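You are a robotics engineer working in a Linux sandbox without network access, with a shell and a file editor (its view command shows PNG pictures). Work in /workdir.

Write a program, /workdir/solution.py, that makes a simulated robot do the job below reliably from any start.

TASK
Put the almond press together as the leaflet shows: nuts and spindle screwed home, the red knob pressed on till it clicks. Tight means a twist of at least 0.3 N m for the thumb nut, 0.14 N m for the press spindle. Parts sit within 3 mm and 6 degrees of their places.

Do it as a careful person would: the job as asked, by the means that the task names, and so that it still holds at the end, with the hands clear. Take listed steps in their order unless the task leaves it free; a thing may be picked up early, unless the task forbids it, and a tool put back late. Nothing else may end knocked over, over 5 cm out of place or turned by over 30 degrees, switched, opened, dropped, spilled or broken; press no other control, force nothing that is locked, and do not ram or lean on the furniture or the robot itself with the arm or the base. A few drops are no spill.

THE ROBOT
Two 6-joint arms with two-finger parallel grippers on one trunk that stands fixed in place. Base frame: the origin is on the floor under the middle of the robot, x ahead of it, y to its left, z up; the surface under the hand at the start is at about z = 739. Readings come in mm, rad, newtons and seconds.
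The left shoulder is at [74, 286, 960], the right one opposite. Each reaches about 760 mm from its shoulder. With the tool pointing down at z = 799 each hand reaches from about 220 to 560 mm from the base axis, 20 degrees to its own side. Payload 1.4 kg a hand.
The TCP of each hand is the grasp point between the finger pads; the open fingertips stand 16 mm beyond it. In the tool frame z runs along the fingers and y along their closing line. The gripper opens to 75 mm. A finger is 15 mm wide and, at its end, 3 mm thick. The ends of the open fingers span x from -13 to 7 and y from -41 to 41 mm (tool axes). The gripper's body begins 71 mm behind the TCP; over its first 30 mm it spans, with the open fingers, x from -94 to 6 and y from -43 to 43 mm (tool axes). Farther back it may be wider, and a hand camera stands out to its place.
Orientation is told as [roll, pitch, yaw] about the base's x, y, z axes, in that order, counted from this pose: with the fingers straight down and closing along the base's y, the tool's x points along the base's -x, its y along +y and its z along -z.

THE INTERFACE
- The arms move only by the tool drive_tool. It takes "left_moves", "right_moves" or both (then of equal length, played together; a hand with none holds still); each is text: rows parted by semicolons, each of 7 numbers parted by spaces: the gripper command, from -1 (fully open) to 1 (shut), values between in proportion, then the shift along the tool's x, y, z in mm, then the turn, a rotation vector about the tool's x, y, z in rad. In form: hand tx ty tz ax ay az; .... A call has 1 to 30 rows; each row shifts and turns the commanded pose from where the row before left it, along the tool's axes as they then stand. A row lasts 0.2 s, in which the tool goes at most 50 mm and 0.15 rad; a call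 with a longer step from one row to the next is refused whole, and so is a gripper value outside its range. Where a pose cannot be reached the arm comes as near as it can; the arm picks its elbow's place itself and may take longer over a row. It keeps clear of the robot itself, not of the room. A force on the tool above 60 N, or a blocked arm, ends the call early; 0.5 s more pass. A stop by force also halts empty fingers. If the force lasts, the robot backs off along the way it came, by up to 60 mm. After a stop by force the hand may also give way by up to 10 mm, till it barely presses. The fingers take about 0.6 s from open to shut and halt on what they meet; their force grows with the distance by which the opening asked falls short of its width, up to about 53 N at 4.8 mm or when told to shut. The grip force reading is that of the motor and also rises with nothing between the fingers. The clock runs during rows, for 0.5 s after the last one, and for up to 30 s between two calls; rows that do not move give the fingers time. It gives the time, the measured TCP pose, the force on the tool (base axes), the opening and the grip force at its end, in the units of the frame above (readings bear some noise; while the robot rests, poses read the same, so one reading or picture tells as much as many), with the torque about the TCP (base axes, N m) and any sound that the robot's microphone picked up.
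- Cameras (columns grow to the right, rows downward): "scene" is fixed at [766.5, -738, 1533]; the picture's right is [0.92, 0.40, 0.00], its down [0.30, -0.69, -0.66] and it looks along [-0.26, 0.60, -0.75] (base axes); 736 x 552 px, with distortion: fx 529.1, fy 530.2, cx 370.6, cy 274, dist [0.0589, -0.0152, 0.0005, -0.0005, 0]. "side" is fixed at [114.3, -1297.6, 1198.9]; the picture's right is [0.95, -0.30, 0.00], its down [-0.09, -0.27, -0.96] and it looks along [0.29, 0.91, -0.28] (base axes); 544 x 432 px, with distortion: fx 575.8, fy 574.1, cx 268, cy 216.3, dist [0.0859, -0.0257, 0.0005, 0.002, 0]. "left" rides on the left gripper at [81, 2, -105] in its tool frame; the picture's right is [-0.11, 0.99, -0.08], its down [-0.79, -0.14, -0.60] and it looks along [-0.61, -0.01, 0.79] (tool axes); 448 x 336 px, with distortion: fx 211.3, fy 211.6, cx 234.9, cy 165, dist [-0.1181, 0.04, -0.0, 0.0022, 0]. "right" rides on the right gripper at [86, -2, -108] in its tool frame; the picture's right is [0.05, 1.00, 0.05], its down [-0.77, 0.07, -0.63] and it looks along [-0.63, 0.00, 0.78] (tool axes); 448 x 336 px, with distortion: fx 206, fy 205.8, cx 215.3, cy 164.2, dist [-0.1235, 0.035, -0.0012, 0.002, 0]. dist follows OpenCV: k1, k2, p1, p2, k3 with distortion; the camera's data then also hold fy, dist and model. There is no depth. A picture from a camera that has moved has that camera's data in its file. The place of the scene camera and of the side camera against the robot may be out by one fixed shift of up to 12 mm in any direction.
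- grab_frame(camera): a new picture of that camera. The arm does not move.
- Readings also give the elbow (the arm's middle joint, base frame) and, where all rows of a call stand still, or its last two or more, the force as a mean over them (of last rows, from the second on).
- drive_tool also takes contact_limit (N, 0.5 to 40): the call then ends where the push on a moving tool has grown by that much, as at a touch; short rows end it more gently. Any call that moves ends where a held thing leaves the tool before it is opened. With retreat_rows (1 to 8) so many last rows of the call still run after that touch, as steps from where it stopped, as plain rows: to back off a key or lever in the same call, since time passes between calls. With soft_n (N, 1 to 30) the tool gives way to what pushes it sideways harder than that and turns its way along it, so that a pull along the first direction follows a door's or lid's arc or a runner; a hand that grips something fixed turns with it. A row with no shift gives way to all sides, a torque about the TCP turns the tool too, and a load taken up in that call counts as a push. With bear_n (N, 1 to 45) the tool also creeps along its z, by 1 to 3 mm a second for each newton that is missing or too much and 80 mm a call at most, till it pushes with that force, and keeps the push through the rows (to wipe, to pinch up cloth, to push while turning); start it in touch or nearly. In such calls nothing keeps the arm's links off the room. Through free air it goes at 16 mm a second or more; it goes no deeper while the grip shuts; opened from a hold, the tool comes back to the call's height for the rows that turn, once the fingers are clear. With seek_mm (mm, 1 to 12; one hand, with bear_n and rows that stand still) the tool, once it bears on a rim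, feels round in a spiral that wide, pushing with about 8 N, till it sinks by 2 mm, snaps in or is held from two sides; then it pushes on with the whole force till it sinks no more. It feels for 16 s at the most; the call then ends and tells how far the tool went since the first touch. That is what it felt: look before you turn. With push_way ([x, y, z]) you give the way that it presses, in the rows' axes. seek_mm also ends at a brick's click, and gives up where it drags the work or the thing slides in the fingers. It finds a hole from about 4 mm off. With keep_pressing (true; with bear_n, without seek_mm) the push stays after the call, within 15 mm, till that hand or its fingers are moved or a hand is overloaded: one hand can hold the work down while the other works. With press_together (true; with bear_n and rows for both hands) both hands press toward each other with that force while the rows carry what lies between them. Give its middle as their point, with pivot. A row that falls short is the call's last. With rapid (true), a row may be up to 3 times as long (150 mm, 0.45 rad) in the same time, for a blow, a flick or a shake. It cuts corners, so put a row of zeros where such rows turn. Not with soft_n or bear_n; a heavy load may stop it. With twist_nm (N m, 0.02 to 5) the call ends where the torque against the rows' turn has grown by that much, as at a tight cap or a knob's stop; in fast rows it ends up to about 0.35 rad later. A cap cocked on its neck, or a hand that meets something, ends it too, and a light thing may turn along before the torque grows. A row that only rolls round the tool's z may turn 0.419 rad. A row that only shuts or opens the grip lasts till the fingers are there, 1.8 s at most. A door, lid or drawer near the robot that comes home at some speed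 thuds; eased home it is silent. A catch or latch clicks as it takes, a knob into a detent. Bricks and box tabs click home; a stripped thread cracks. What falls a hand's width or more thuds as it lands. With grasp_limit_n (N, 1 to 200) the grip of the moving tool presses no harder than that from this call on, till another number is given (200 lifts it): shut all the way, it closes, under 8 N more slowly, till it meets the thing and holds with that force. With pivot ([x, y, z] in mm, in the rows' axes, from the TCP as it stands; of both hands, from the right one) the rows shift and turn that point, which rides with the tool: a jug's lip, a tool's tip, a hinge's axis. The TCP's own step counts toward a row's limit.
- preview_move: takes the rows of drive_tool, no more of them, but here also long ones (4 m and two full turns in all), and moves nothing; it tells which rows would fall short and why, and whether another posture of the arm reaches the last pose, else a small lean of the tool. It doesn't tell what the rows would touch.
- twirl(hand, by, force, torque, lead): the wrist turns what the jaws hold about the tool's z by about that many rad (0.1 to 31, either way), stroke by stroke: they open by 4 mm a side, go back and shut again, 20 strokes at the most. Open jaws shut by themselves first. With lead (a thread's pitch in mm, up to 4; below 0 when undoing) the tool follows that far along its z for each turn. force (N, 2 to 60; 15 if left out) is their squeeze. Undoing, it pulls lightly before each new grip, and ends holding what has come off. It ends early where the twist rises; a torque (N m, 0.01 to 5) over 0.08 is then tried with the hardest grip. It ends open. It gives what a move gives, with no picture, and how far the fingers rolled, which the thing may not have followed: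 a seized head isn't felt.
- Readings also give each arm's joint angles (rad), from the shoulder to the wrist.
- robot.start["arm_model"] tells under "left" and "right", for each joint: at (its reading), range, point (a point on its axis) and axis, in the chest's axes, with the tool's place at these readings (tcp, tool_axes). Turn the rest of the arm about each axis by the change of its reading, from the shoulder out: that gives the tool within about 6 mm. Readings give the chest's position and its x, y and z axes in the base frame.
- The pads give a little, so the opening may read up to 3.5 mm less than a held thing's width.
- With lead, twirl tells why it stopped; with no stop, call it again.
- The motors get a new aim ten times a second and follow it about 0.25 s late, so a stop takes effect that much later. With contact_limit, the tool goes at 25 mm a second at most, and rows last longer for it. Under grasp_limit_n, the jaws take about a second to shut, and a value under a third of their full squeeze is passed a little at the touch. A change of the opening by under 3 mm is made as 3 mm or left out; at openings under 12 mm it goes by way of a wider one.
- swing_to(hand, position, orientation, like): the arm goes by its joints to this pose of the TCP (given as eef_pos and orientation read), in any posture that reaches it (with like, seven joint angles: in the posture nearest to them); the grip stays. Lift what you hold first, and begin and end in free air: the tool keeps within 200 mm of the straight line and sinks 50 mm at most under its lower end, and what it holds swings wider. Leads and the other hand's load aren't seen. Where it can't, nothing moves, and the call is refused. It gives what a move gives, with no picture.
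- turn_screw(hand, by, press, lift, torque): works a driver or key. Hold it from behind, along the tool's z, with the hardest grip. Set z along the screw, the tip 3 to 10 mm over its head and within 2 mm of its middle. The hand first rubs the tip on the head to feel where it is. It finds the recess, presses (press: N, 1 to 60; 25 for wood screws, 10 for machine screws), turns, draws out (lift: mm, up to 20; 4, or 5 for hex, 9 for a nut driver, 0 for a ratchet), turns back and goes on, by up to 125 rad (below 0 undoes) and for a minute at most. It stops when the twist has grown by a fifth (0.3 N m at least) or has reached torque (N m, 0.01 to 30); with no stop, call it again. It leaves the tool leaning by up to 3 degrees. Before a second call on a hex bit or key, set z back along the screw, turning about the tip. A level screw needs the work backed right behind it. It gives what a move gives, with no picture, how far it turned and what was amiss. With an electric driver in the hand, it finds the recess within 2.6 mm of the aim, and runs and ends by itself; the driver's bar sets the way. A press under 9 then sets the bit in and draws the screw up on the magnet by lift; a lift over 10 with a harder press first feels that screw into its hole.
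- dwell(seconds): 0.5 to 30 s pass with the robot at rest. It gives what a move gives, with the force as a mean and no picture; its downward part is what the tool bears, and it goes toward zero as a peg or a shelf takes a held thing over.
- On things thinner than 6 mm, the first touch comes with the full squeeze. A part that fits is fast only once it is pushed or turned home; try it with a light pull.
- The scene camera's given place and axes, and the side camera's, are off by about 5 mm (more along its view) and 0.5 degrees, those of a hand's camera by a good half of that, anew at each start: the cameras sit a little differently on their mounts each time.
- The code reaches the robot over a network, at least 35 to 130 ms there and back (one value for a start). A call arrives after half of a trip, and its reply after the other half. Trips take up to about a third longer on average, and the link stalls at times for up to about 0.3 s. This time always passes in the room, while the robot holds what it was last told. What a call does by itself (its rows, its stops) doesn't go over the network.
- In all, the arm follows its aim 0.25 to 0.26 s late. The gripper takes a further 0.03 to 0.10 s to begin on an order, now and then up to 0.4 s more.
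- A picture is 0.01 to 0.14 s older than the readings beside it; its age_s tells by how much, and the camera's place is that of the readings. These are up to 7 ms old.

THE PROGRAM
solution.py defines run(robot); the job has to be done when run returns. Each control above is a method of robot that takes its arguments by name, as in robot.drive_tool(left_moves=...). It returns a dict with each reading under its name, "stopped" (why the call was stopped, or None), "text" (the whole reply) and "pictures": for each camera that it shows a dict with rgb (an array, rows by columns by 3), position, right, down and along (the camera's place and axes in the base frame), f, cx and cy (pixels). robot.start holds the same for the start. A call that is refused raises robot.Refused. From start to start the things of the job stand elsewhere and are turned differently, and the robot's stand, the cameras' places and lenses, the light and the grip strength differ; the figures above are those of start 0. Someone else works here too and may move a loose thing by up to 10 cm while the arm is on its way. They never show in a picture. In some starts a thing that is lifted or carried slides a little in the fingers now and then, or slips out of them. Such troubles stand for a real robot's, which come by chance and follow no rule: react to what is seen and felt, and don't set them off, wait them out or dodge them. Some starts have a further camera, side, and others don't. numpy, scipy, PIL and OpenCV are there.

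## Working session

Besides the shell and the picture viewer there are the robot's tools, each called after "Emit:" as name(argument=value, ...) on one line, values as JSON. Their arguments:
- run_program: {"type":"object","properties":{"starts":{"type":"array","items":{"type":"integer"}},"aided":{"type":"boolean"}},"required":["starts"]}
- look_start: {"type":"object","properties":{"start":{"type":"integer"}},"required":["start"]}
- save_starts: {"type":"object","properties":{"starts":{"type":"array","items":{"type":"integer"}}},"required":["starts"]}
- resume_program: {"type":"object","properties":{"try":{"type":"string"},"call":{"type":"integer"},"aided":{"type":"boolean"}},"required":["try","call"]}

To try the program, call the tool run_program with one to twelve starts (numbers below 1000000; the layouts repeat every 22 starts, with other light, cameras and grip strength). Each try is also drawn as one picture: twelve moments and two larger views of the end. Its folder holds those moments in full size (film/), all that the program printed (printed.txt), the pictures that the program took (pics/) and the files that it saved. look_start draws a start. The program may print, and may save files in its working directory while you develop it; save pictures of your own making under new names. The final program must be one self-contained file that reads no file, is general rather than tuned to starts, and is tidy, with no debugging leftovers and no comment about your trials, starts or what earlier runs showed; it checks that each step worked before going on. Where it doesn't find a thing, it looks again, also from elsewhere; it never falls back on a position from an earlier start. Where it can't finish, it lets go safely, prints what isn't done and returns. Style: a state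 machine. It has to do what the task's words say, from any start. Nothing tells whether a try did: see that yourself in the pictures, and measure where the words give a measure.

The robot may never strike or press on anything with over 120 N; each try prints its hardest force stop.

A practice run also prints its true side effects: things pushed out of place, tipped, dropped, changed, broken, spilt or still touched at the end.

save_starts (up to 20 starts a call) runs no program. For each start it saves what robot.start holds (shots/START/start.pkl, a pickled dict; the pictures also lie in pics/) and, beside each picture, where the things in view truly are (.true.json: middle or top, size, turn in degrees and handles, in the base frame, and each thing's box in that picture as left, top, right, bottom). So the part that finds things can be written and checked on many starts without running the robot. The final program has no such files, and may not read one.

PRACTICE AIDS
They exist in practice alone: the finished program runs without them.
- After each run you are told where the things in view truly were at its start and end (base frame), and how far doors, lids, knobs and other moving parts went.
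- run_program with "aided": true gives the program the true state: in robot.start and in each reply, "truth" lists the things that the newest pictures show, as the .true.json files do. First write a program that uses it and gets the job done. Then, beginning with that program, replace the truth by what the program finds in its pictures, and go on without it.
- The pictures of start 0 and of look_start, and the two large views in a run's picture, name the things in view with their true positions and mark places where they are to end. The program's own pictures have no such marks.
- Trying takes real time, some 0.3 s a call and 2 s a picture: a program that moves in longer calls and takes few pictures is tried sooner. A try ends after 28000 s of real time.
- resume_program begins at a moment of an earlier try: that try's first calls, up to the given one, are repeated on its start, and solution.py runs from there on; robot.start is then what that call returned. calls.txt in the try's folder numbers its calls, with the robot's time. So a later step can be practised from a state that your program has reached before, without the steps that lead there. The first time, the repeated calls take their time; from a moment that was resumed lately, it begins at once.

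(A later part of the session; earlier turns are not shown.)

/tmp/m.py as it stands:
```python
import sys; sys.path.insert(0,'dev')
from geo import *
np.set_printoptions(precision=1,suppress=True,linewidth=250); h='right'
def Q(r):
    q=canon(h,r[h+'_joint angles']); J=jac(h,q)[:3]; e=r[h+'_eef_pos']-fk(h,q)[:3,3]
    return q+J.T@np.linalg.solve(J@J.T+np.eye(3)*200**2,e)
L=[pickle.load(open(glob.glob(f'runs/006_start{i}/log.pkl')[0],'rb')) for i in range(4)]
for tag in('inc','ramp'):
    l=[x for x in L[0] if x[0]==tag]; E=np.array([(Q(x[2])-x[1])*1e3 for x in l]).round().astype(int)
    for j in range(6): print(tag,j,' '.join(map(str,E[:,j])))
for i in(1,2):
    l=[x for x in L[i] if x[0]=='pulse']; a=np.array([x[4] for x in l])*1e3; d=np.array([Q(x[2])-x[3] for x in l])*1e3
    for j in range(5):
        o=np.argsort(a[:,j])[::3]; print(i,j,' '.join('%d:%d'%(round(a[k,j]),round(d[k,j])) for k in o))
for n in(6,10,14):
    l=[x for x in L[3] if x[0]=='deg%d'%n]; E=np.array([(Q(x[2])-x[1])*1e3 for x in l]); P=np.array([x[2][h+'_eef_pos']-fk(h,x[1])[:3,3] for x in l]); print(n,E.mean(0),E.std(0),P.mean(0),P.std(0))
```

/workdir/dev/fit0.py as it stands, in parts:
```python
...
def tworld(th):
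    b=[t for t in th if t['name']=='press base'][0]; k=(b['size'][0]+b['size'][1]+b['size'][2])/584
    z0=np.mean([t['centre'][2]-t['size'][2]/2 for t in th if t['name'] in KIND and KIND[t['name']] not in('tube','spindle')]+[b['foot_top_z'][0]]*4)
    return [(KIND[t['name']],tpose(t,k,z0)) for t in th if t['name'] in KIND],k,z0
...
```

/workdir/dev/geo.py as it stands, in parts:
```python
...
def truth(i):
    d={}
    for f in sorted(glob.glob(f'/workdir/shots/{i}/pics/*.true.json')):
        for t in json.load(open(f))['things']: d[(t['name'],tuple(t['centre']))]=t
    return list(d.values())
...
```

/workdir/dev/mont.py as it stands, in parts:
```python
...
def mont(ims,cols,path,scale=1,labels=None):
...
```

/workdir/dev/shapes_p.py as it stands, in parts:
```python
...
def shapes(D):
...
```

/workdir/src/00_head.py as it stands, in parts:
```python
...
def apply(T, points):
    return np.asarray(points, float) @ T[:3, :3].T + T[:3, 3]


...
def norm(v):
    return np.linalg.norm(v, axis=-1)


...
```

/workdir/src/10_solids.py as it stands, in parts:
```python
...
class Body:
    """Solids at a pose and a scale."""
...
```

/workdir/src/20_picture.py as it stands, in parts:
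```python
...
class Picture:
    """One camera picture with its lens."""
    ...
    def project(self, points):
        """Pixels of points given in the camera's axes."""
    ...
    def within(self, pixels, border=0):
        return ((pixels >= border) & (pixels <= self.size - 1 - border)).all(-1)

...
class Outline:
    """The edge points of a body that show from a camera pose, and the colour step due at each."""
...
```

```bash
cd /workdir; sed -i "s/for i in range(4)\]/for i in (0,1,1,3)]/; s/for i in(1,2):/for i in(1,):/" /tmp/m.py; python3 /tmp/m.py
```

```text
inc 0 -7 -7 -8 -10 -6 -7 -9 -7 -9 -8 -10 -5 -7 -6 -8 -11 -6 -8 -9 -9 -6 -8 9 11 8 6 8 9 9 8 11 8 10 12 9 9 10 8 10 7 5 7 7 9
inc 1 -17 -18 -20 -19 -22 -20 -21 -19 -18 -21 -20 -22 -18 -20 -17 -17 -20 -22 -18 -20 -19 -21 20 22 23 23 22 23 25 24 27 27 25 25 18 21 22 26 27 23 25 23 24 25
inc 2 -14 -14 -13 -13 -10 -11 -12 -15 -14 -13 -12 -9 -11 -13 -15 -15 -12 -5 -8 -6 -8 -6 19 19 21 23 23 20 19 20 16 18 20 22 24 17 19 16 18 20 22 24 21 18
inc 3 -24 -22 -24 -23 -23 -24 -20 -20 -20 -21 -21 -23 -23 -22 -21 -21 -20 -23 -21 -23 -23 -24 19 19 18 19 19 18 20 20 20 20 21 20 13 15 17 19 18 18 16 16 16 17
inc 4 -18 -21 -21 -19 -17 -18 -20 -19 -19 -17 -17 -16 -16 -15 -17 -19 -17 -19 -18 -18 -18 -20 18 18 17 15 17 19 16 18 20 17 19 21 18 18 17 19 17 19 14 16 16 18
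inc 5 -14 -16 -17 -15 -14 -16 -18 -18 -16 -17 -19 -17 -17 -16 -16 -18 -17 -17 -19 -19 -18 -20 15 15 17 16 14 16 13 13 15 17 17 16 16 15 15 13 14 16 13 15 13 15
ramp 0 -9 -9 -8 -7 -6 -4 -8 -9 -11 -6 -4 -10 4 9 10 7 10 9 7 8 10 8 9 10
ramp 1 -14 -19 -21 -19 -20 -19 -22 -17 -23 -18 -18 -19 29 28 29 26 27 27 28 29 27 30 25 29
ramp 2 -15 -10 -10 -14 -10 -7 -11 -11 -7 -11 -13 -10 20 20 22 20 21 23 23 22 23 17 22 20
ramp 3 -21 -26 -26 -21 -23 -23 -23 -25 -26 -25 -22 -25 17 19 19 20 20 19 18 20 17 20 17 18
ramp 4 -21 -16 -17 -18 -16 -17 -18 -19 -20 -18 -17 -20 16 17 20 17 18 18 17 16 21 17 19 19
ramp 5 -21 -16 -16 -15 -14 -12 -13 -12 -18 -16 -15 -20 11 17 16 12 18 17 17 18 15 14 14 17
1 0 -18:0 -17:0 -17:0 -16:-1 -15:0 -15:0 -15:1 -14:0 -13:1 -12:0 -12:1 -11:0 -10:-2 -10:2 -10:-1 -9:-1 -9:0 -8:2 -8:0 -7:2 -6:2 -5:-2 -5:1 -5:1 -4:-2 5:0 7:0 8:-1 8:0 9:2 9:4 10:0 12:4 14:2 14:-1 16:5 17:2
1 1 -56:-9 -55:-10 -52:-7 -52:-16 -51:-5 -49:-7 -48:0 -44:0 -40:0 -40:0 -36:0 -34:1 -32:0 -30:-1 -29:0 -27:0 -23:0 -20:0 -18:0 -17:0 -15:1 14:1 16:0 17:0 25:2 25:0 28:0 30:0 32:1 35:0 38:2 41:8 43:2 47:12 49:11 54:10 56:16
1 2 -44:-2 -43:1 -43:0 -42:-19 -40:-3 -39:0 -38:0 -38:-2 -36:-10 -35:0 -32:0 -30:0 -29:0 -29:1 -28:-1 -25:0 -24:-2 -23:0 -22:0 -21:0 -21:0 -20:0 -19:1 -19:0 -17:0 -16:0 -14:-1 -13:-1 -12:1 -11:0 13:0 21:0 25:0 31:4 35:8 39:15 42:22
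1 3 -57:-14 -56:-6 -56:-7 -51:-6 -50:-6 -44:-3 -42:-6 -37:-2 -35:2 -33:-1 -29:0 -27:0 -25:-2 -23:-2 -22:0 -20:0 -19:-1 -14:2 17:0 18:0 19:1 20:1 22:0 23:1 28:2 30:1 33:3 35:0 39:0 42:5 45:0 47:1 48:9 51:0 54:7 55:9 57:7
1 4 -51:-10 -49:-9 -49:-6 -43:-5 -43:-6 -41:-3 -38:-4 -36:-4 -34:-4 -32:0 -31:-2 -31:-2 -30:0 -28:-2 -23:0 -19:0 -17:0 -14:0 17:0 19:2 22:0 23:0 25:0 26:0 27:2 28:2 30:1 30:0 32:1 34:4 37:3 41:5 45:7 46:7 48:10 49:9 51:9
6 [4.6 9.6 5.7 5.  6.7 3.2] [3.2 4.8 7.3 4.6 4.9 4.5] [-2.7  0.5 -3.4] [1.8 1.2 1.3]
10 [1.7 7.4 6.8 3.  1.3 2. ] [4.3 3.7 3.8 3.3 4.1 4.6] [-2.5  0.6 -3.2] [1.2 1.5 1.2]
14 [0.9 7.1 3.8 2.  4.3 1.8] [2.1 3.7 4.4 2.2 4.3 3.6] [-1.5 -0.3 -2.4] [1.  1.  0.9]
```

```bash
cd /workdir
cat > /tmp/m.py <<'E'
exec(open('/workdir/dev/fit0.py').read())
Z={}
for i in range(20):
    th=geo.truth(i); W,k,z0=tworld(th)
    for t in th: Z.setdefault(t['name'],[]).append(np.array(t['size']+[t['foot_top_z'][0]-z0])/k)
print({n:np.mean(v,0).round(1).tolist() for n,v in Z.items()})
R=pickle.load(open('dev/cal.pkl','rb')); S=shapes(D); best={}
for r in R:
    SS=pickle.load(open(f"runs/{r['run']}/shots.pkl",'rb')); B=[Body(S[a],T,r['k']) for a,T in r['W']]
    print([(t['centre'],t['size'],t['yaw'],t['tilt']) for t in (SS[0]['truth'] or []) if 'leaf' in t['name']])
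    for v in r['V']:
        if 'M' not in v or not v['s'] or v['q2']<.7: continue
        p=Picture(v['cam'],SS[v['n']]['pic'])
        for (a,T),b in zip(r['W'],B):
            c=apply(T,np.mean([s.middle for s in b.solids],0)); u=p.project(apply(inv(v['C']),c[None]))[0]; d=norm(c-v['C'][:3,3])*(1.2 if '11' in r['run'] and v['cam']=='right' else 1)
            if p.within(u,45) and u[1]<150: best.setdefault(a,[]).append((d,v,p,b,B,u,SS[v['n']]['pic']['rgb']))
ims=[]
for a,js in dict(base=(0,8,30),cup=(0,1),strainer=(0,2),pan=(0,),basket=(0,),spindle=(0,1),nut=(0,1),tube=(0,),yoke=(0,)).items():
    for j in js:
        d,v,p,b,B,u,rgb=sorted(best[a],key=lambda x:x[0])[j]; o=Outline(p,v['C'],b,[c for c in B if c is not b],3); lo,hi=o.pixels.min(0),o.pixels.max(0); w=int(max(hi-lo)/2+7); c=((lo+hi)/2).astype(int)
        im=cv2.resize(cv2.getRectSubPix(rgb,(2*w+1,2*w+1),tuple(map(float,c))),(380,380),interpolation=cv2.INTER_CUBIC); im=(255*(im/255)**.75).astype(np.uint8)
        for q in o.pixels: cv2.circle(im,tuple(np.rint(((q-c+w+.5)*380/(2*w+1)-.5)*16).astype(int)),10,(0,255,255),-1,cv2.LINE_AA,4)
        ims.append(im[::-1,::-1])
mont(ims,5,'v/a.png')
E
python3 /tmp/m.py
```

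```text
{'press base': [192.0, 192.0, 200.0, -0.1], 'catch cup': [51.8, 50.5, 36.7, -0.1], 'cup strainer': [55.6, 55.6, 24.9, -0.1], 'drip pan': [98.0, 137.2, 23.0, -0.1], 'sieve plate': [76.7, 76.7, 20.2, -0.1], 'pulp basket': [76.7, 75.7, 57.6, 0.0], 'press ram': [68.2, 68.2, 65.3, -0.1], 'thrust cap': [31.7, 31.7, 13.4, 0.0], 'press yoke': [188.3, 30.7, 20.2, 0.0], 'spacer tube': [19.3, 19.3, 100.7, 4.8], 'press spindle': [26.9, 26.9, 79.7, -10.8], 'press knob': [55.6, 55.6, 15.3, 0.0], 'thumb nut': [28.8, 27.4, 16.3, -0.1], 'spindle holder': [182.5, 48.0, 28.8, -0.0]}
[]
[]
[]
[([683.0, 576.0, 876.0], [430.0, 197.0, 271.0], -77.0, 0)]
[([709.0, 198.0, 869.0], [432.0, 198.0, 273.0], -75.0, 0)]
```

View /workdir/v/a.png

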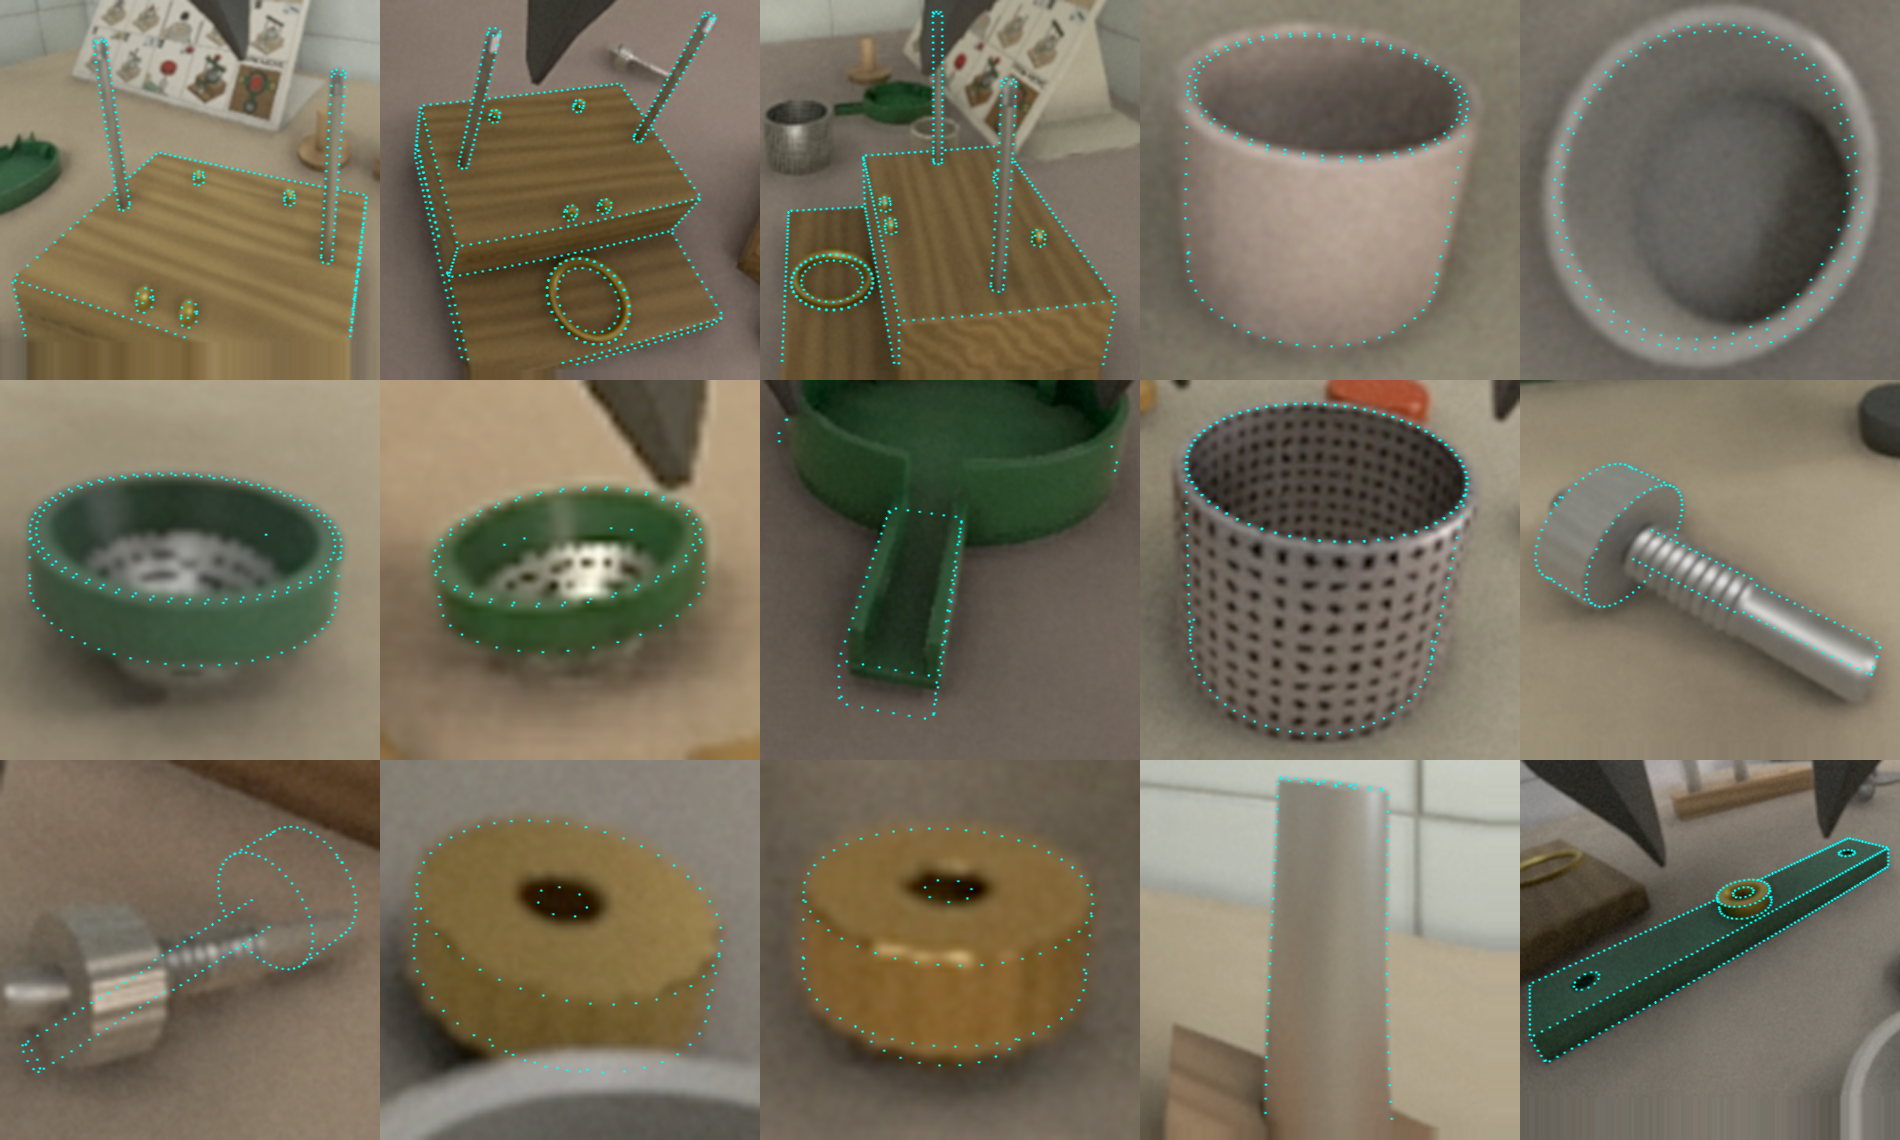

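```bash
cd /workdir && ls -la . dev src runs v | head -150
```

```text
.:
total 44
drwxr-xr-x  9 agent agent 4096 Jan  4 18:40 .
drwxr-xr-x 22 root  root  4096 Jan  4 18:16 ..
drwxr-xr-x  3 agent agent 4096 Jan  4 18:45 dev
drwxr-xr-x  2 agent agent 4096 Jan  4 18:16 pics
drwxr-xr-x 13 agent agent 4096 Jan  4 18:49 runs
drwxr-xr-x 22 agent agent 4096 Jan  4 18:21 shots
-rw-r--r--  1 agent agent 1032 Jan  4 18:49 solution.py
drwxr-xr-x  2 agent agent 4096 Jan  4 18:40 src
drwxr-xr-x  3 agent agent 4096 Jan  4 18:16 start0
drwxr-xr-x  2 agent agent 4096 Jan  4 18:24 v

dev:
total 2668
drwxr-xr-x 3 agent agent    4096 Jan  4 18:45 .
drwxr-xr-x 9 agent agent    4096 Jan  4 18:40 ..
drwxr-xr-x 2 agent agent    4096 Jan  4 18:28 __pycache__
-rw-r--r-- 1 agent agent     381 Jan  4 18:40 build.py
-rw-r--r-- 1 agent agent 2371831 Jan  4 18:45 cal.pkl
-rw-r--r-- 1 agent agent  168254 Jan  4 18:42 cal_a.pkl
-rw-r--r-- 1 agent agent  128163 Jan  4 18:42 cal_b.pkl
-rw-r--r-- 1 agent agent    2308 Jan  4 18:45 dims.pkl
-rw-r--r-- 1 agent agent    3620 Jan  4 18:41 fit0.py
-rw-r--r-- 1 agent agent    2898 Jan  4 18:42 fit1.py
-rw-r--r-- 1 agent agent    3123 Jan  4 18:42 fit2.py
-rw-r--r-- 1 agent agent    1638 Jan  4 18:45 fit3.py
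-rw-r--r-- 1 agent agent    2483 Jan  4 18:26 geo.py
-rw-r--r-- 1 agent agent     559 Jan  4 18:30 mont.py
-rw-r--r-- 1 agent agent    2878 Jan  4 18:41 shapes_p.py
-rw-r--r-- 1 agent agent    2565 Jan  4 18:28 xarm.py

runs:
total 52
drwxr-xr-x 13 agent agent 4096 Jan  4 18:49 .
drwxr-xr-x  9 agent agent 4096 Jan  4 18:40 ..
drwxr-xr-x  4 agent agent 4096 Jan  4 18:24 002_start18
drwxr-xr-x  4 agent agent 4096 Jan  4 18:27 003_start0
drwxr-xr-x  4 agent agent 4096 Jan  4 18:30 004_start11
drwxr-xr-x  4 agent agent 4096 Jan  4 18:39 005_start13
drwxr-xr-x  4 agent agent 4096 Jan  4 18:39 005_start18
drwxr-xr-x  4 agent agent 4096 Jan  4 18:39 005_start26
drwxr-xr-x  4 agent agent 4096 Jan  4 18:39 005_start9
drwxr-xr-x  4 agent agent 4096 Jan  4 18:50 006_start0
drwxr-xr-x  4 agent agent 4096 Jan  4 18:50 006_start1
drwxr-xr-x  4 agent agent 4096 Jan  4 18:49 006_start2
drwxr-xr-x  4 agent agent 4096 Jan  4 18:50 006_start3

src:
total 32
drwxr-xr-x 2 agent agent 4096 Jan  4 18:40 .
drwxr-xr-x 9 agent agent 4096 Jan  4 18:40 ..
-rw-r--r-- 1 agent agent 1930 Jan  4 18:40 00_head.py
-rw-r--r-- 1 agent agent 5797 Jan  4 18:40 10_solids.py
-rw-r--r-- 1 agent agent 8697 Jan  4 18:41 20_picture.py

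v:
total 13324
drwxr-xr-x 2 agent agent    4096 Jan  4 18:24 .
drwxr-xr-x 9 agent agent    4096 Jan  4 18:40 ..
-rw-r--r-- 1 agent agent 2135887 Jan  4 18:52 a.png
-rw-r--r-- 1 agent agent 2200106 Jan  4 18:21 sc0.png
-rw-r--r-- 1 agent agent 2146335 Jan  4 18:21 sc1.png
-rw-r--r-- 1 agent agent 2259799 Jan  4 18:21 sc2.png
-rw-r--r-- 1 agent agent 2534406 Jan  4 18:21 sc3.png
-rw-r--r-- 1 agent agent 2345014 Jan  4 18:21 sc4.png
```

```bash
cd /workdir && cat src/00_head.py src/10_solids.py src/20_picture.py
```

```text
"""Puts the almond press together as its leaflet shows."""

import copy
import itertools
import math

import cv2
import numpy as np
from scipy import ndimage
from scipy.spatial import ConvexHull
from scipy.spatial.transform import Rotation

PI = math.pi
UP = np.array([0.0, 0.0, 1.0])


# ---------------------------------------------------------------- poses

def rx(a):
    c, s = math.cos(a), math.sin(a)
    return np.array([[1, 0, 0], [0, c, -s], [0, s, c]])


def ry(a):
    c, s = math.cos(a), math.sin(a)
    return np.array([[c, 0, s], [0, 1, 0], [-s, 0, c]])


def rz(a):
    c, s = math.cos(a), math.sin(a)
    return np.array([[c, -s, 0], [s, c, 0], [0, 0, 1]])


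def rot(vector):
    return cv2.Rodrigues(np.array(vector, float))[0]


def rotvec(R):
    return Rotation.from_matrix(R).as_rotvec()


def pose(R=None, p=(0, 0, 0)):
    T = np.eye(4)
    if R is not None:
        T[:3, :3] = R
    T[:3, 3] = p
    return T


def shift(x=0.0, y=0.0, z=0.0):
    return pose(p=(x, y, z))


def inv(T):
    return pose(T[:3, :3].T, -T[:3, :3].T @ T[:3, 3])


def apply(T, points):
    return np.asarray(points, float) @ T[:3, :3].T + T[:3, 3]


def nudge(T, twist):
    """T shifted by twist[:3] and turned about its own origin by twist[3:], in outer axes."""
    return pose(rot(twist[3:]) @ T[:3, :3], T[:3, 3] + twist[:3])


def gap(A, B):
    """The twist that nudges A onto B."""
    return np.concatenate([B[:3, 3] - A[:3, 3], rotvec(B[:3, :3] @ A[:3, :3].T)])


def norm(v):
    return np.linalg.norm(v, axis=-1)


def unit(v):
    return v / (norm(v)[..., None] + 1e-12)


def wrap(angle, period=2 * PI):
    return (angle + period / 2) % period - period / 2


def bearing(v):
    return math.atan2(v[1], v[0])


def heading(angle):
    return np.array([math.cos(angle), math.sin(angle), 0.0])


def lean(T):
    """Angle between a pose's z axis and the vertical."""
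    return math.acos(np.clip(T[2, 2], -1, 1))
# ---------------------------------------------------------------- solids

TABLE, WOOD, BRASS, STEEL, GREEN, RED, BLACK, CREAM, MESH, FINGER = range(10)


def line_samples(a, b, step):
    n = max(1, int(norm(b - a) / step))
    return a + np.outer((np.arange(n) + 0.5) / n, b - a), np.tile(unit(b - a), (n, 1))


class Round:
    """A cylinder or pipe along z. `rims` names the end circles that show as edges."""

    def __init__(self, stuff, r, z0, z1, bore=0.0, at=(0, 0), rims="low high"):
        self.stuff, self.r, self.z0, self.z1, self.bore = stuff, r, z0, z1, bore
        self.at = np.array([*at, 0.0])
        self.rims = [(r, z) for end, z in (("low", z0), ("high", z1)) if end in rims]
        if bore and "high" in rims:
            self.rims.append((bore, z1))
        self.middle = self.at + UP * (z0 + z1) / 2
        self.extent = math.hypot(r, (z1 - z0) / 2)

    def edges(self, eye, step):
        for r, z in self.rims:
            a = np.linspace(0, 2 * PI, max(6, int(2 * PI * r / step)), endpoint=False)
            c, s = np.cos(a), np.sin(a)
            yield np.stack([r * c, r * s, z + 0 * a], 1) + self.at, np.stack([-s, c, 0 * a], 1)
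        toward = (eye - self.at)[:2]
        if norm(toward) > self.r and self.z1 - self.z0 > 4:
            for side in (-1, 1):
                a = bearing(toward) + side * math.acos(self.r / norm(toward))
                foot = self.at + self.r * heading(a)
                yield line_samples(foot + UP * self.z0, foot + UP * self.z1, step)

    def cast(self, eye, rays, shrink):
        """Where each ray enters (inf if it misses), and through which face."""
        o = eye - self.at
        a = rays[:, 0] ** 2 + rays[:, 1] ** 2 + 1e-12
        nearest = -(rays[:, :2] @ o[:2]) / a
        miss = o[:2] @ o[:2] - a * nearest ** 2
        half = np.sqrt(np.maximum((self.r - shrink) ** 2 - miss, 0) / a)
        thin = min(shrink, (self.z1 - self.z0) / 2)
        ta, tb = ((z - o[2]) / (rays[:, 2] + 1e-12) for z in (self.z0 + thin, self.z1 - thin))
        flat = np.minimum(ta, tb)
        enter = np.maximum(flat, nearest - half)
        leave = np.minimum(np.maximum(ta, tb), nearest + half)
        if self.bore:
            half = np.sqrt(np.maximum((self.bore + shrink) ** 2 - miss, 0) / a)
            enter = np.where(abs(enter - nearest) < half, nearest + half, enter)
        return np.where((enter < leave) & (enter > 0), enter, np.inf), (enter > flat).astype(int)

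    def distance(self, points):
        r = norm(points[:, :2] - self.at[:2])
        across = np.maximum(r - self.r, self.bore - r) if self.bore else r - self.r
        along = np.maximum(self.z0 - points[:, 2], points[:, 2] - self.z1)
        inside = np.minimum(np.maximum(across, along), 0)
        return inside + np.hypot(np.maximum(across, 0), np.maximum(along, 0))


class Hull:
    """A convex solid. `lines` (pairs of corners) are the edges that show in pictures."""

    def __init__(self, stuff, corners, lines=()):
        self.stuff, self.corners, self.lines = stuff, np.array(corners, float), lines
        self.planes = np.unique(ConvexHull(self.corners).equations.round(6), axis=0)
        self.middle = self.corners.mean(0)
        self.extent = norm(self.corners - self.middle).max()

    def edges(self, eye, step):
        for a, b in self.lines:
            yield line_samples(self.corners[a], self.corners[b], step)

    def cast(self, eye, rays, shrink):
        rate = rays @ self.planes[:, :3].T + 1e-12
        t = -(self.planes[:, :3] @ eye + self.planes[:, 3] + shrink) / rate
        inward = np.where(rate < 0, t, -np.inf)
        enter, leave = inward.max(1), np.where(rate > 0, t, np.inf).min(1)
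        return np.where((enter < leave) & (enter > 0), enter, np.inf), inward.argmax(1)

    def distance(self, points):
        return (points @ self.planes[:, :3].T + self.planes[:, 3]).max(1)


def box(stuff, xs, ys, zs, shown=True):
    lines = [(i, i | bit) for i in range(8) for bit in (1, 2, 4) if not i & bit]
    return Hull(stuff, list(itertools.product(xs, ys, zs)), lines if shown else ())


def hole(r, z, at=(0, 0)):
    return Round(BLACK, r, z - 0.2, z + 0.05, at=at, rims="high")


class Body:
    """Solids at a pose and a scale."""

    def __init__(self, solids, T, scale=1.0):
        self.solids, self.T, self.scale = solids, T, scale

    def local(self, points):
        return (points - self.T[:3, 3]) @ self.T[:3, :3] / self.scale

    def edges(self, eye, step):
        """Points and tangents along the edges as seen from eye, and the number of each one's curve."""
        curves = [c for s in self.solids for c in s.edges(self.local(eye), step)]
        points, tangents = (np.vstack(part) for part in zip(*curves))
        number = np.repeat(np.arange(len(curves)), [len(c[0]) for c in curves])
        return apply(self.T, points * self.scale), tangents @ self.T[:3, :3].T, number

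    def distance(self, points):
        local = self.local(points)
        return self.scale * np.min([s.distance(local) for s in self.solids], axis=0)


def cast(bodies, eye, rays, shrink=0.0):
    """Range, stuff and face number of what each unit ray meets first."""
    best = np.full(len(rays), 1e6)
    stuff, face = np.full(len(rays), TABLE), np.zeros(len(rays), int)
    for body in bodies:
        o, d = body.local(eye), rays @ body.T[:3, :3]
        for solid in body.solids:
            to = solid.middle - o
            near = np.flatnonzero(to @ to - (d @ to) ** 2 < solid.extent ** 2)
            if len(near):
                t, entered = solid.cast(o, d[near], shrink)
                first = t * body.scale < best[near]
                hit = near[first]
                best[hit], stuff[hit], face[hit] = t[first] * body.scale, solid.stuff, entered[first]
    return best, stuff, face
# ---------------------------------------------------------------- pictures

# Log colours are compared as lightness, redness and yellowness; hue counts more than shade.
OPPONENT = np.array([[0.33, 0.34, 0.33], [2.0, -2.0, 0.0], [1.0, 1.0, -2.0]], np.float32)
# Roughly how each stuff differs from a plain table top, in those terms.
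TONES = np.array([
    [0.0, 0.0, 0.0], [-0.15, 0.3, 0.55], [0.05, 0.2, 1.2], [0.0, -0.1, -0.25], [-0.6, -0.85, -0.1],
    [-0.5, 1.6, 0.7], [-0.9, -0.07, -0.2], [0.0, -0.03, -0.1], [-0.3, -0.05, -0.1], [-0.7, -0.08, -0.3]])


class Picture:
    """One camera picture with its lens."""

    def __init__(self, camera, data):
        self.camera = camera
        self.rgb = cv2.GaussianBlur(np.asarray(data["rgb"], np.float32), (0, 0), 0.6) + 12
        self.size = np.array(self.rgb.shape[1::-1])
        self.focus = np.array([data["f"], data.get("fy", data["f"])])
        self.centre = np.array([data["cx"], data["cy"]])
        self.lens = np.array(data.get("dist", np.zeros(5)), float)
        axes = np.array([data["right"], data["down"], data["along"]], float).T
        self.told = pose(Rotation.from_matrix(axes).as_matrix(), data["position"])
        self.slope_cache = {}

    def project(self, points):
        """Pixels of points given in the camera's axes."""
        x, y = np.clip(points[..., :2] / np.maximum(points[..., 2:], 1.0), -3, 3).T
        k1, k2, p1, p2, k3 = self.lens
        r2 = x * x + y * y
        radial = 1 + r2 * (k1 + r2 * (k2 + r2 * k3))
        radial = np.where((r2 < 3) & (points[..., 2].T > 1), radial, 1e3)
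        u = x * radial + 2 * p1 * x * y + p2 * (r2 + 2 * x * x)
        v = y * radial + 2 * p2 * x * y + p1 * (r2 + 2 * y * y)
        return np.array([u, v]).T * self.focus + self.centre

    def rays(self, pixels):
        flat = (np.asarray(pixels, float).reshape(-1, 1, 2) - self.centre) / self.focus
        xy = cv2.undistortPoints(flat, np.eye(3), self.lens).reshape(-1, 2)
        return unit(np.column_stack([xy, np.ones(len(xy))]))

    def within(self, pixels, border=0):
        return ((pixels >= border) & (pixels <= self.size - 1 - border)).all(-1)

    def sample(self, pixels):
        return cv2.remap(self.rgb, pixels.astype(np.float32), None, cv2.INTER_LINEAR,
                         borderMode=cv2.BORDER_REPLICATE)

    def slopes(self, blur):
        """Per pixel, the colour step of an edge across the columns and across the rows."""
        if blur not in self.slope_cache:
            tone = cv2.GaussianBlur(np.log(self.rgb) @ OPPONENT.T, (0, 0), blur)
            gain = math.hypot(blur, 1.2) * 2.5 / 8
            self.slope_cache[blur] = np.concatenate(
                [cv2.Sobel(tone, -1, *way, scale=gain) for way in ((1, 0), (0, 1))], axis=2)
        return self.slope_cache[blur]


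class Outline:
    """The edge points of a body that show from a camera pose, and the colour step due at each."""

    def __init__(self, picture, camera, body, screens, spacing=3.5):
        self.picture = picture
        eye = camera[:3, 3]
        pixel = norm(body.T[:3, 3] - eye) / picture.focus[0]
        self.step = spacing * pixel
        points, tangents, curve = body.edges(eye, self.step)
        rays, ranges = unit(points - eye), norm(points - eye)
        across = np.cross(rays, tangents)
        keep = (norm(across) > 0.25) & picture.within(picture.project(apply(inv(camera), points)), 3)
        keep = np.flatnonzero(keep)
        bodies = [body, *screens]
        keep = keep[cast(bodies, eye, rays[keep], 0.3)[0] > ranges[keep] - 1.0]
        aside = unit(across[keep]) / picture.focus[0]
        probes = unit(np.vstack([rays[keep] + k * aside for k in (-1.3, 1.3, -3.5, 3.5)]))
        depth, stuff, face = (a.reshape(4, -1) for a in cast(bodies, eye, probes))
        differs = stuff[0] != stuff[1]
        jumps = abs(depth[0] - depth[1]) > 12 * pixel
        real = differs | jumps | (face[0] != face[1])
        if body.solids[0].stuff != FINGER:
            real &= ~((stuff == FINGER) & (depth < ranges[keep])).any(0)
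        keep = keep[real]
        self.keep = keep
        self.points = body.local(points[keep])
        self.tangents = tangents[keep] @ body.T[:3, :3]
        self.curve = curve[keep]
        self.stuff = stuff[:2, real]
        self.border = differs[real]
        due = TONES[self.stuff[1]] - TONES[self.stuff[0]]
        self.signed = norm(due) > 0.55
        self.due = np.where(self.signed[:, None], unit(due), [1.0, 0.0, 0.0])
        self.place(camera, body)

    def __len__(self):
        return len(self.points)

    def place(self, camera, body):
        """Projects the points anew. `flow` is how their pixels move as they shift in the room."""
        self.world = apply(body.T, self.points * body.scale)
        seen = apply(inv(camera), self.world)
        self.pixels = self.picture.project(seen)
        self.flow = np.stack([(self.picture.project(seen + 0.05 * axis) - self.pixels) / 0.05
                              for axis in camera[:3, :3]], axis=2)
        along = unit(np.einsum("nij,nj->ni", self.flow, self.tangents @ body.T[:3, :3].T))
        self.normals = along[:, ::-1] * [-1, 1]

    def motion(self, about):
        """Pixel motion (n, 2, 6) for a twist of the body about a point."""
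        return np.concatenate([self.flow, np.cross((self.world - about)[:, None], self.flow)], axis=2)

    def score(self, pixels, blur, pick):
        """For trial pixels (trials, n, 2) of the picked points: how much each lies on a fitting edge."""
        slopes = self.picture.slopes(blur)
        u, v = np.clip(np.rint(pixels).astype(int), 0, self.picture.size - 1).transpose(2, 0, 1)
        weights = (self.normals[pick, :, None] * self.due[pick, None, :]).reshape(-1, 6).astype(np.float32)
        step = np.einsum("tnc,nc->tn", slopes[v, u], weights)
        step = np.where(self.signed[pick], step, abs(step))
        return step / (abs(step) + 0.5)

    def match(self, reach):
        """Per point: how far along its normal the picture's edge lies, and how clear it is (0 to 1)."""
        offsets = np.arange(-reach - 1, reach + 1.01, 0.5)
        line = self.pixels[:, None] + offsets[:, None] * self.normals[:, None]
        along = (self.normals[:, ::-1] * [1, -1])[:, None]
        colours = sum(self.picture.sample(line + k * along) for k in (-1.1, 0, 1.1)) / 3
        level = colours[:, abs(offsets) < 2.6].mean(1, keepdims=True)
        steps = 3 * ((colours[:, 2:] - colours[:, :-2]) / level) @ OPPONENT.T
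        strength = np.where(self.signed[:, None], np.einsum("nkc,nc->nk", steps, self.due), norm(steps))
        before, here, after = strength[:, :-2], strength[:, 1:-1], strength[:, 2:]
        offsets = offsets[2:-2]
        merit = np.where((here >= before) & (here > after), here, 0) * np.exp(-(offsets / reach) ** 2)
        at = (np.arange(len(merit)), merit.argmax(1))
        bend = np.minimum(before[at] - 2 * here[at] + after[at], -1e-6)
        offset = offsets[at[1]] + np.clip(0.25 * (before[at] - after[at]) / bend, -0.25, 0.25)
        clear = np.where(merit[at] > 0, np.clip((here[at] - 0.08) / 0.3, 0, 1), 0)
        return offset, clear


def best_draw(outlines, motions, spread, rng, draws=1200):
    """Searches a normal spread of errors for the one that lays the outlines best on their edges.

    motions[i] (n, 2, d) is the pixel motion of outlines[i] per unit of the d errors.
    """
    values, axes = np.linalg.eigh(spread)
    root = axes * np.sqrt(np.maximum(values, 0))
    picks = []
    for outline in outlines:
        border = np.flatnonzero(outline.border)
        picks.append(rng.permutation(border)[:int(8 + 3 * math.sqrt(len(border)))])
    motions = [(m[pick] @ root).astype(np.float32) for m, pick in zip(motions, picks)]
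    stacked = np.vstack([m.reshape(-1, len(root)) for m in motions])
    if not len(stacked):
        return np.zeros(len(root)), 0.0
    sway, ways = np.linalg.eigh(2 * stacked.T @ stacked / len(stacked))
    sway = np.sqrt(np.maximum(sway, 1e-6))
    trials = 1.2 * rng.standard_normal((draws, len(root))) * (sway > 1.5) @ ways.T
    for blur in (4.0, 4.0, 2.0, 2.0, 1.0, 1.0)[0 if sway.max() > 6 else 2:]:
        merit = sum(o.score(o.pixels[pick] + np.einsum("nid,td->tni", m, trials, optimize=True), blur, pick).sum(1)
                    for o, m, pick in zip(outlines, motions, picks)) / (len(stacked) / 2)
        order = np.argsort(0.002 * (trials ** 2).sum(1) - merit)[:15]
        best = trials[order]
        jitter = rng.standard_normal((285, len(root))) * np.minimum(0.5 * blur / sway, 0.5) @ ways.T
        trials = np.vstack([best, np.repeat(best, 19, axis=0) + jitter])
    return root @ best[0], merit[order[0]]
```

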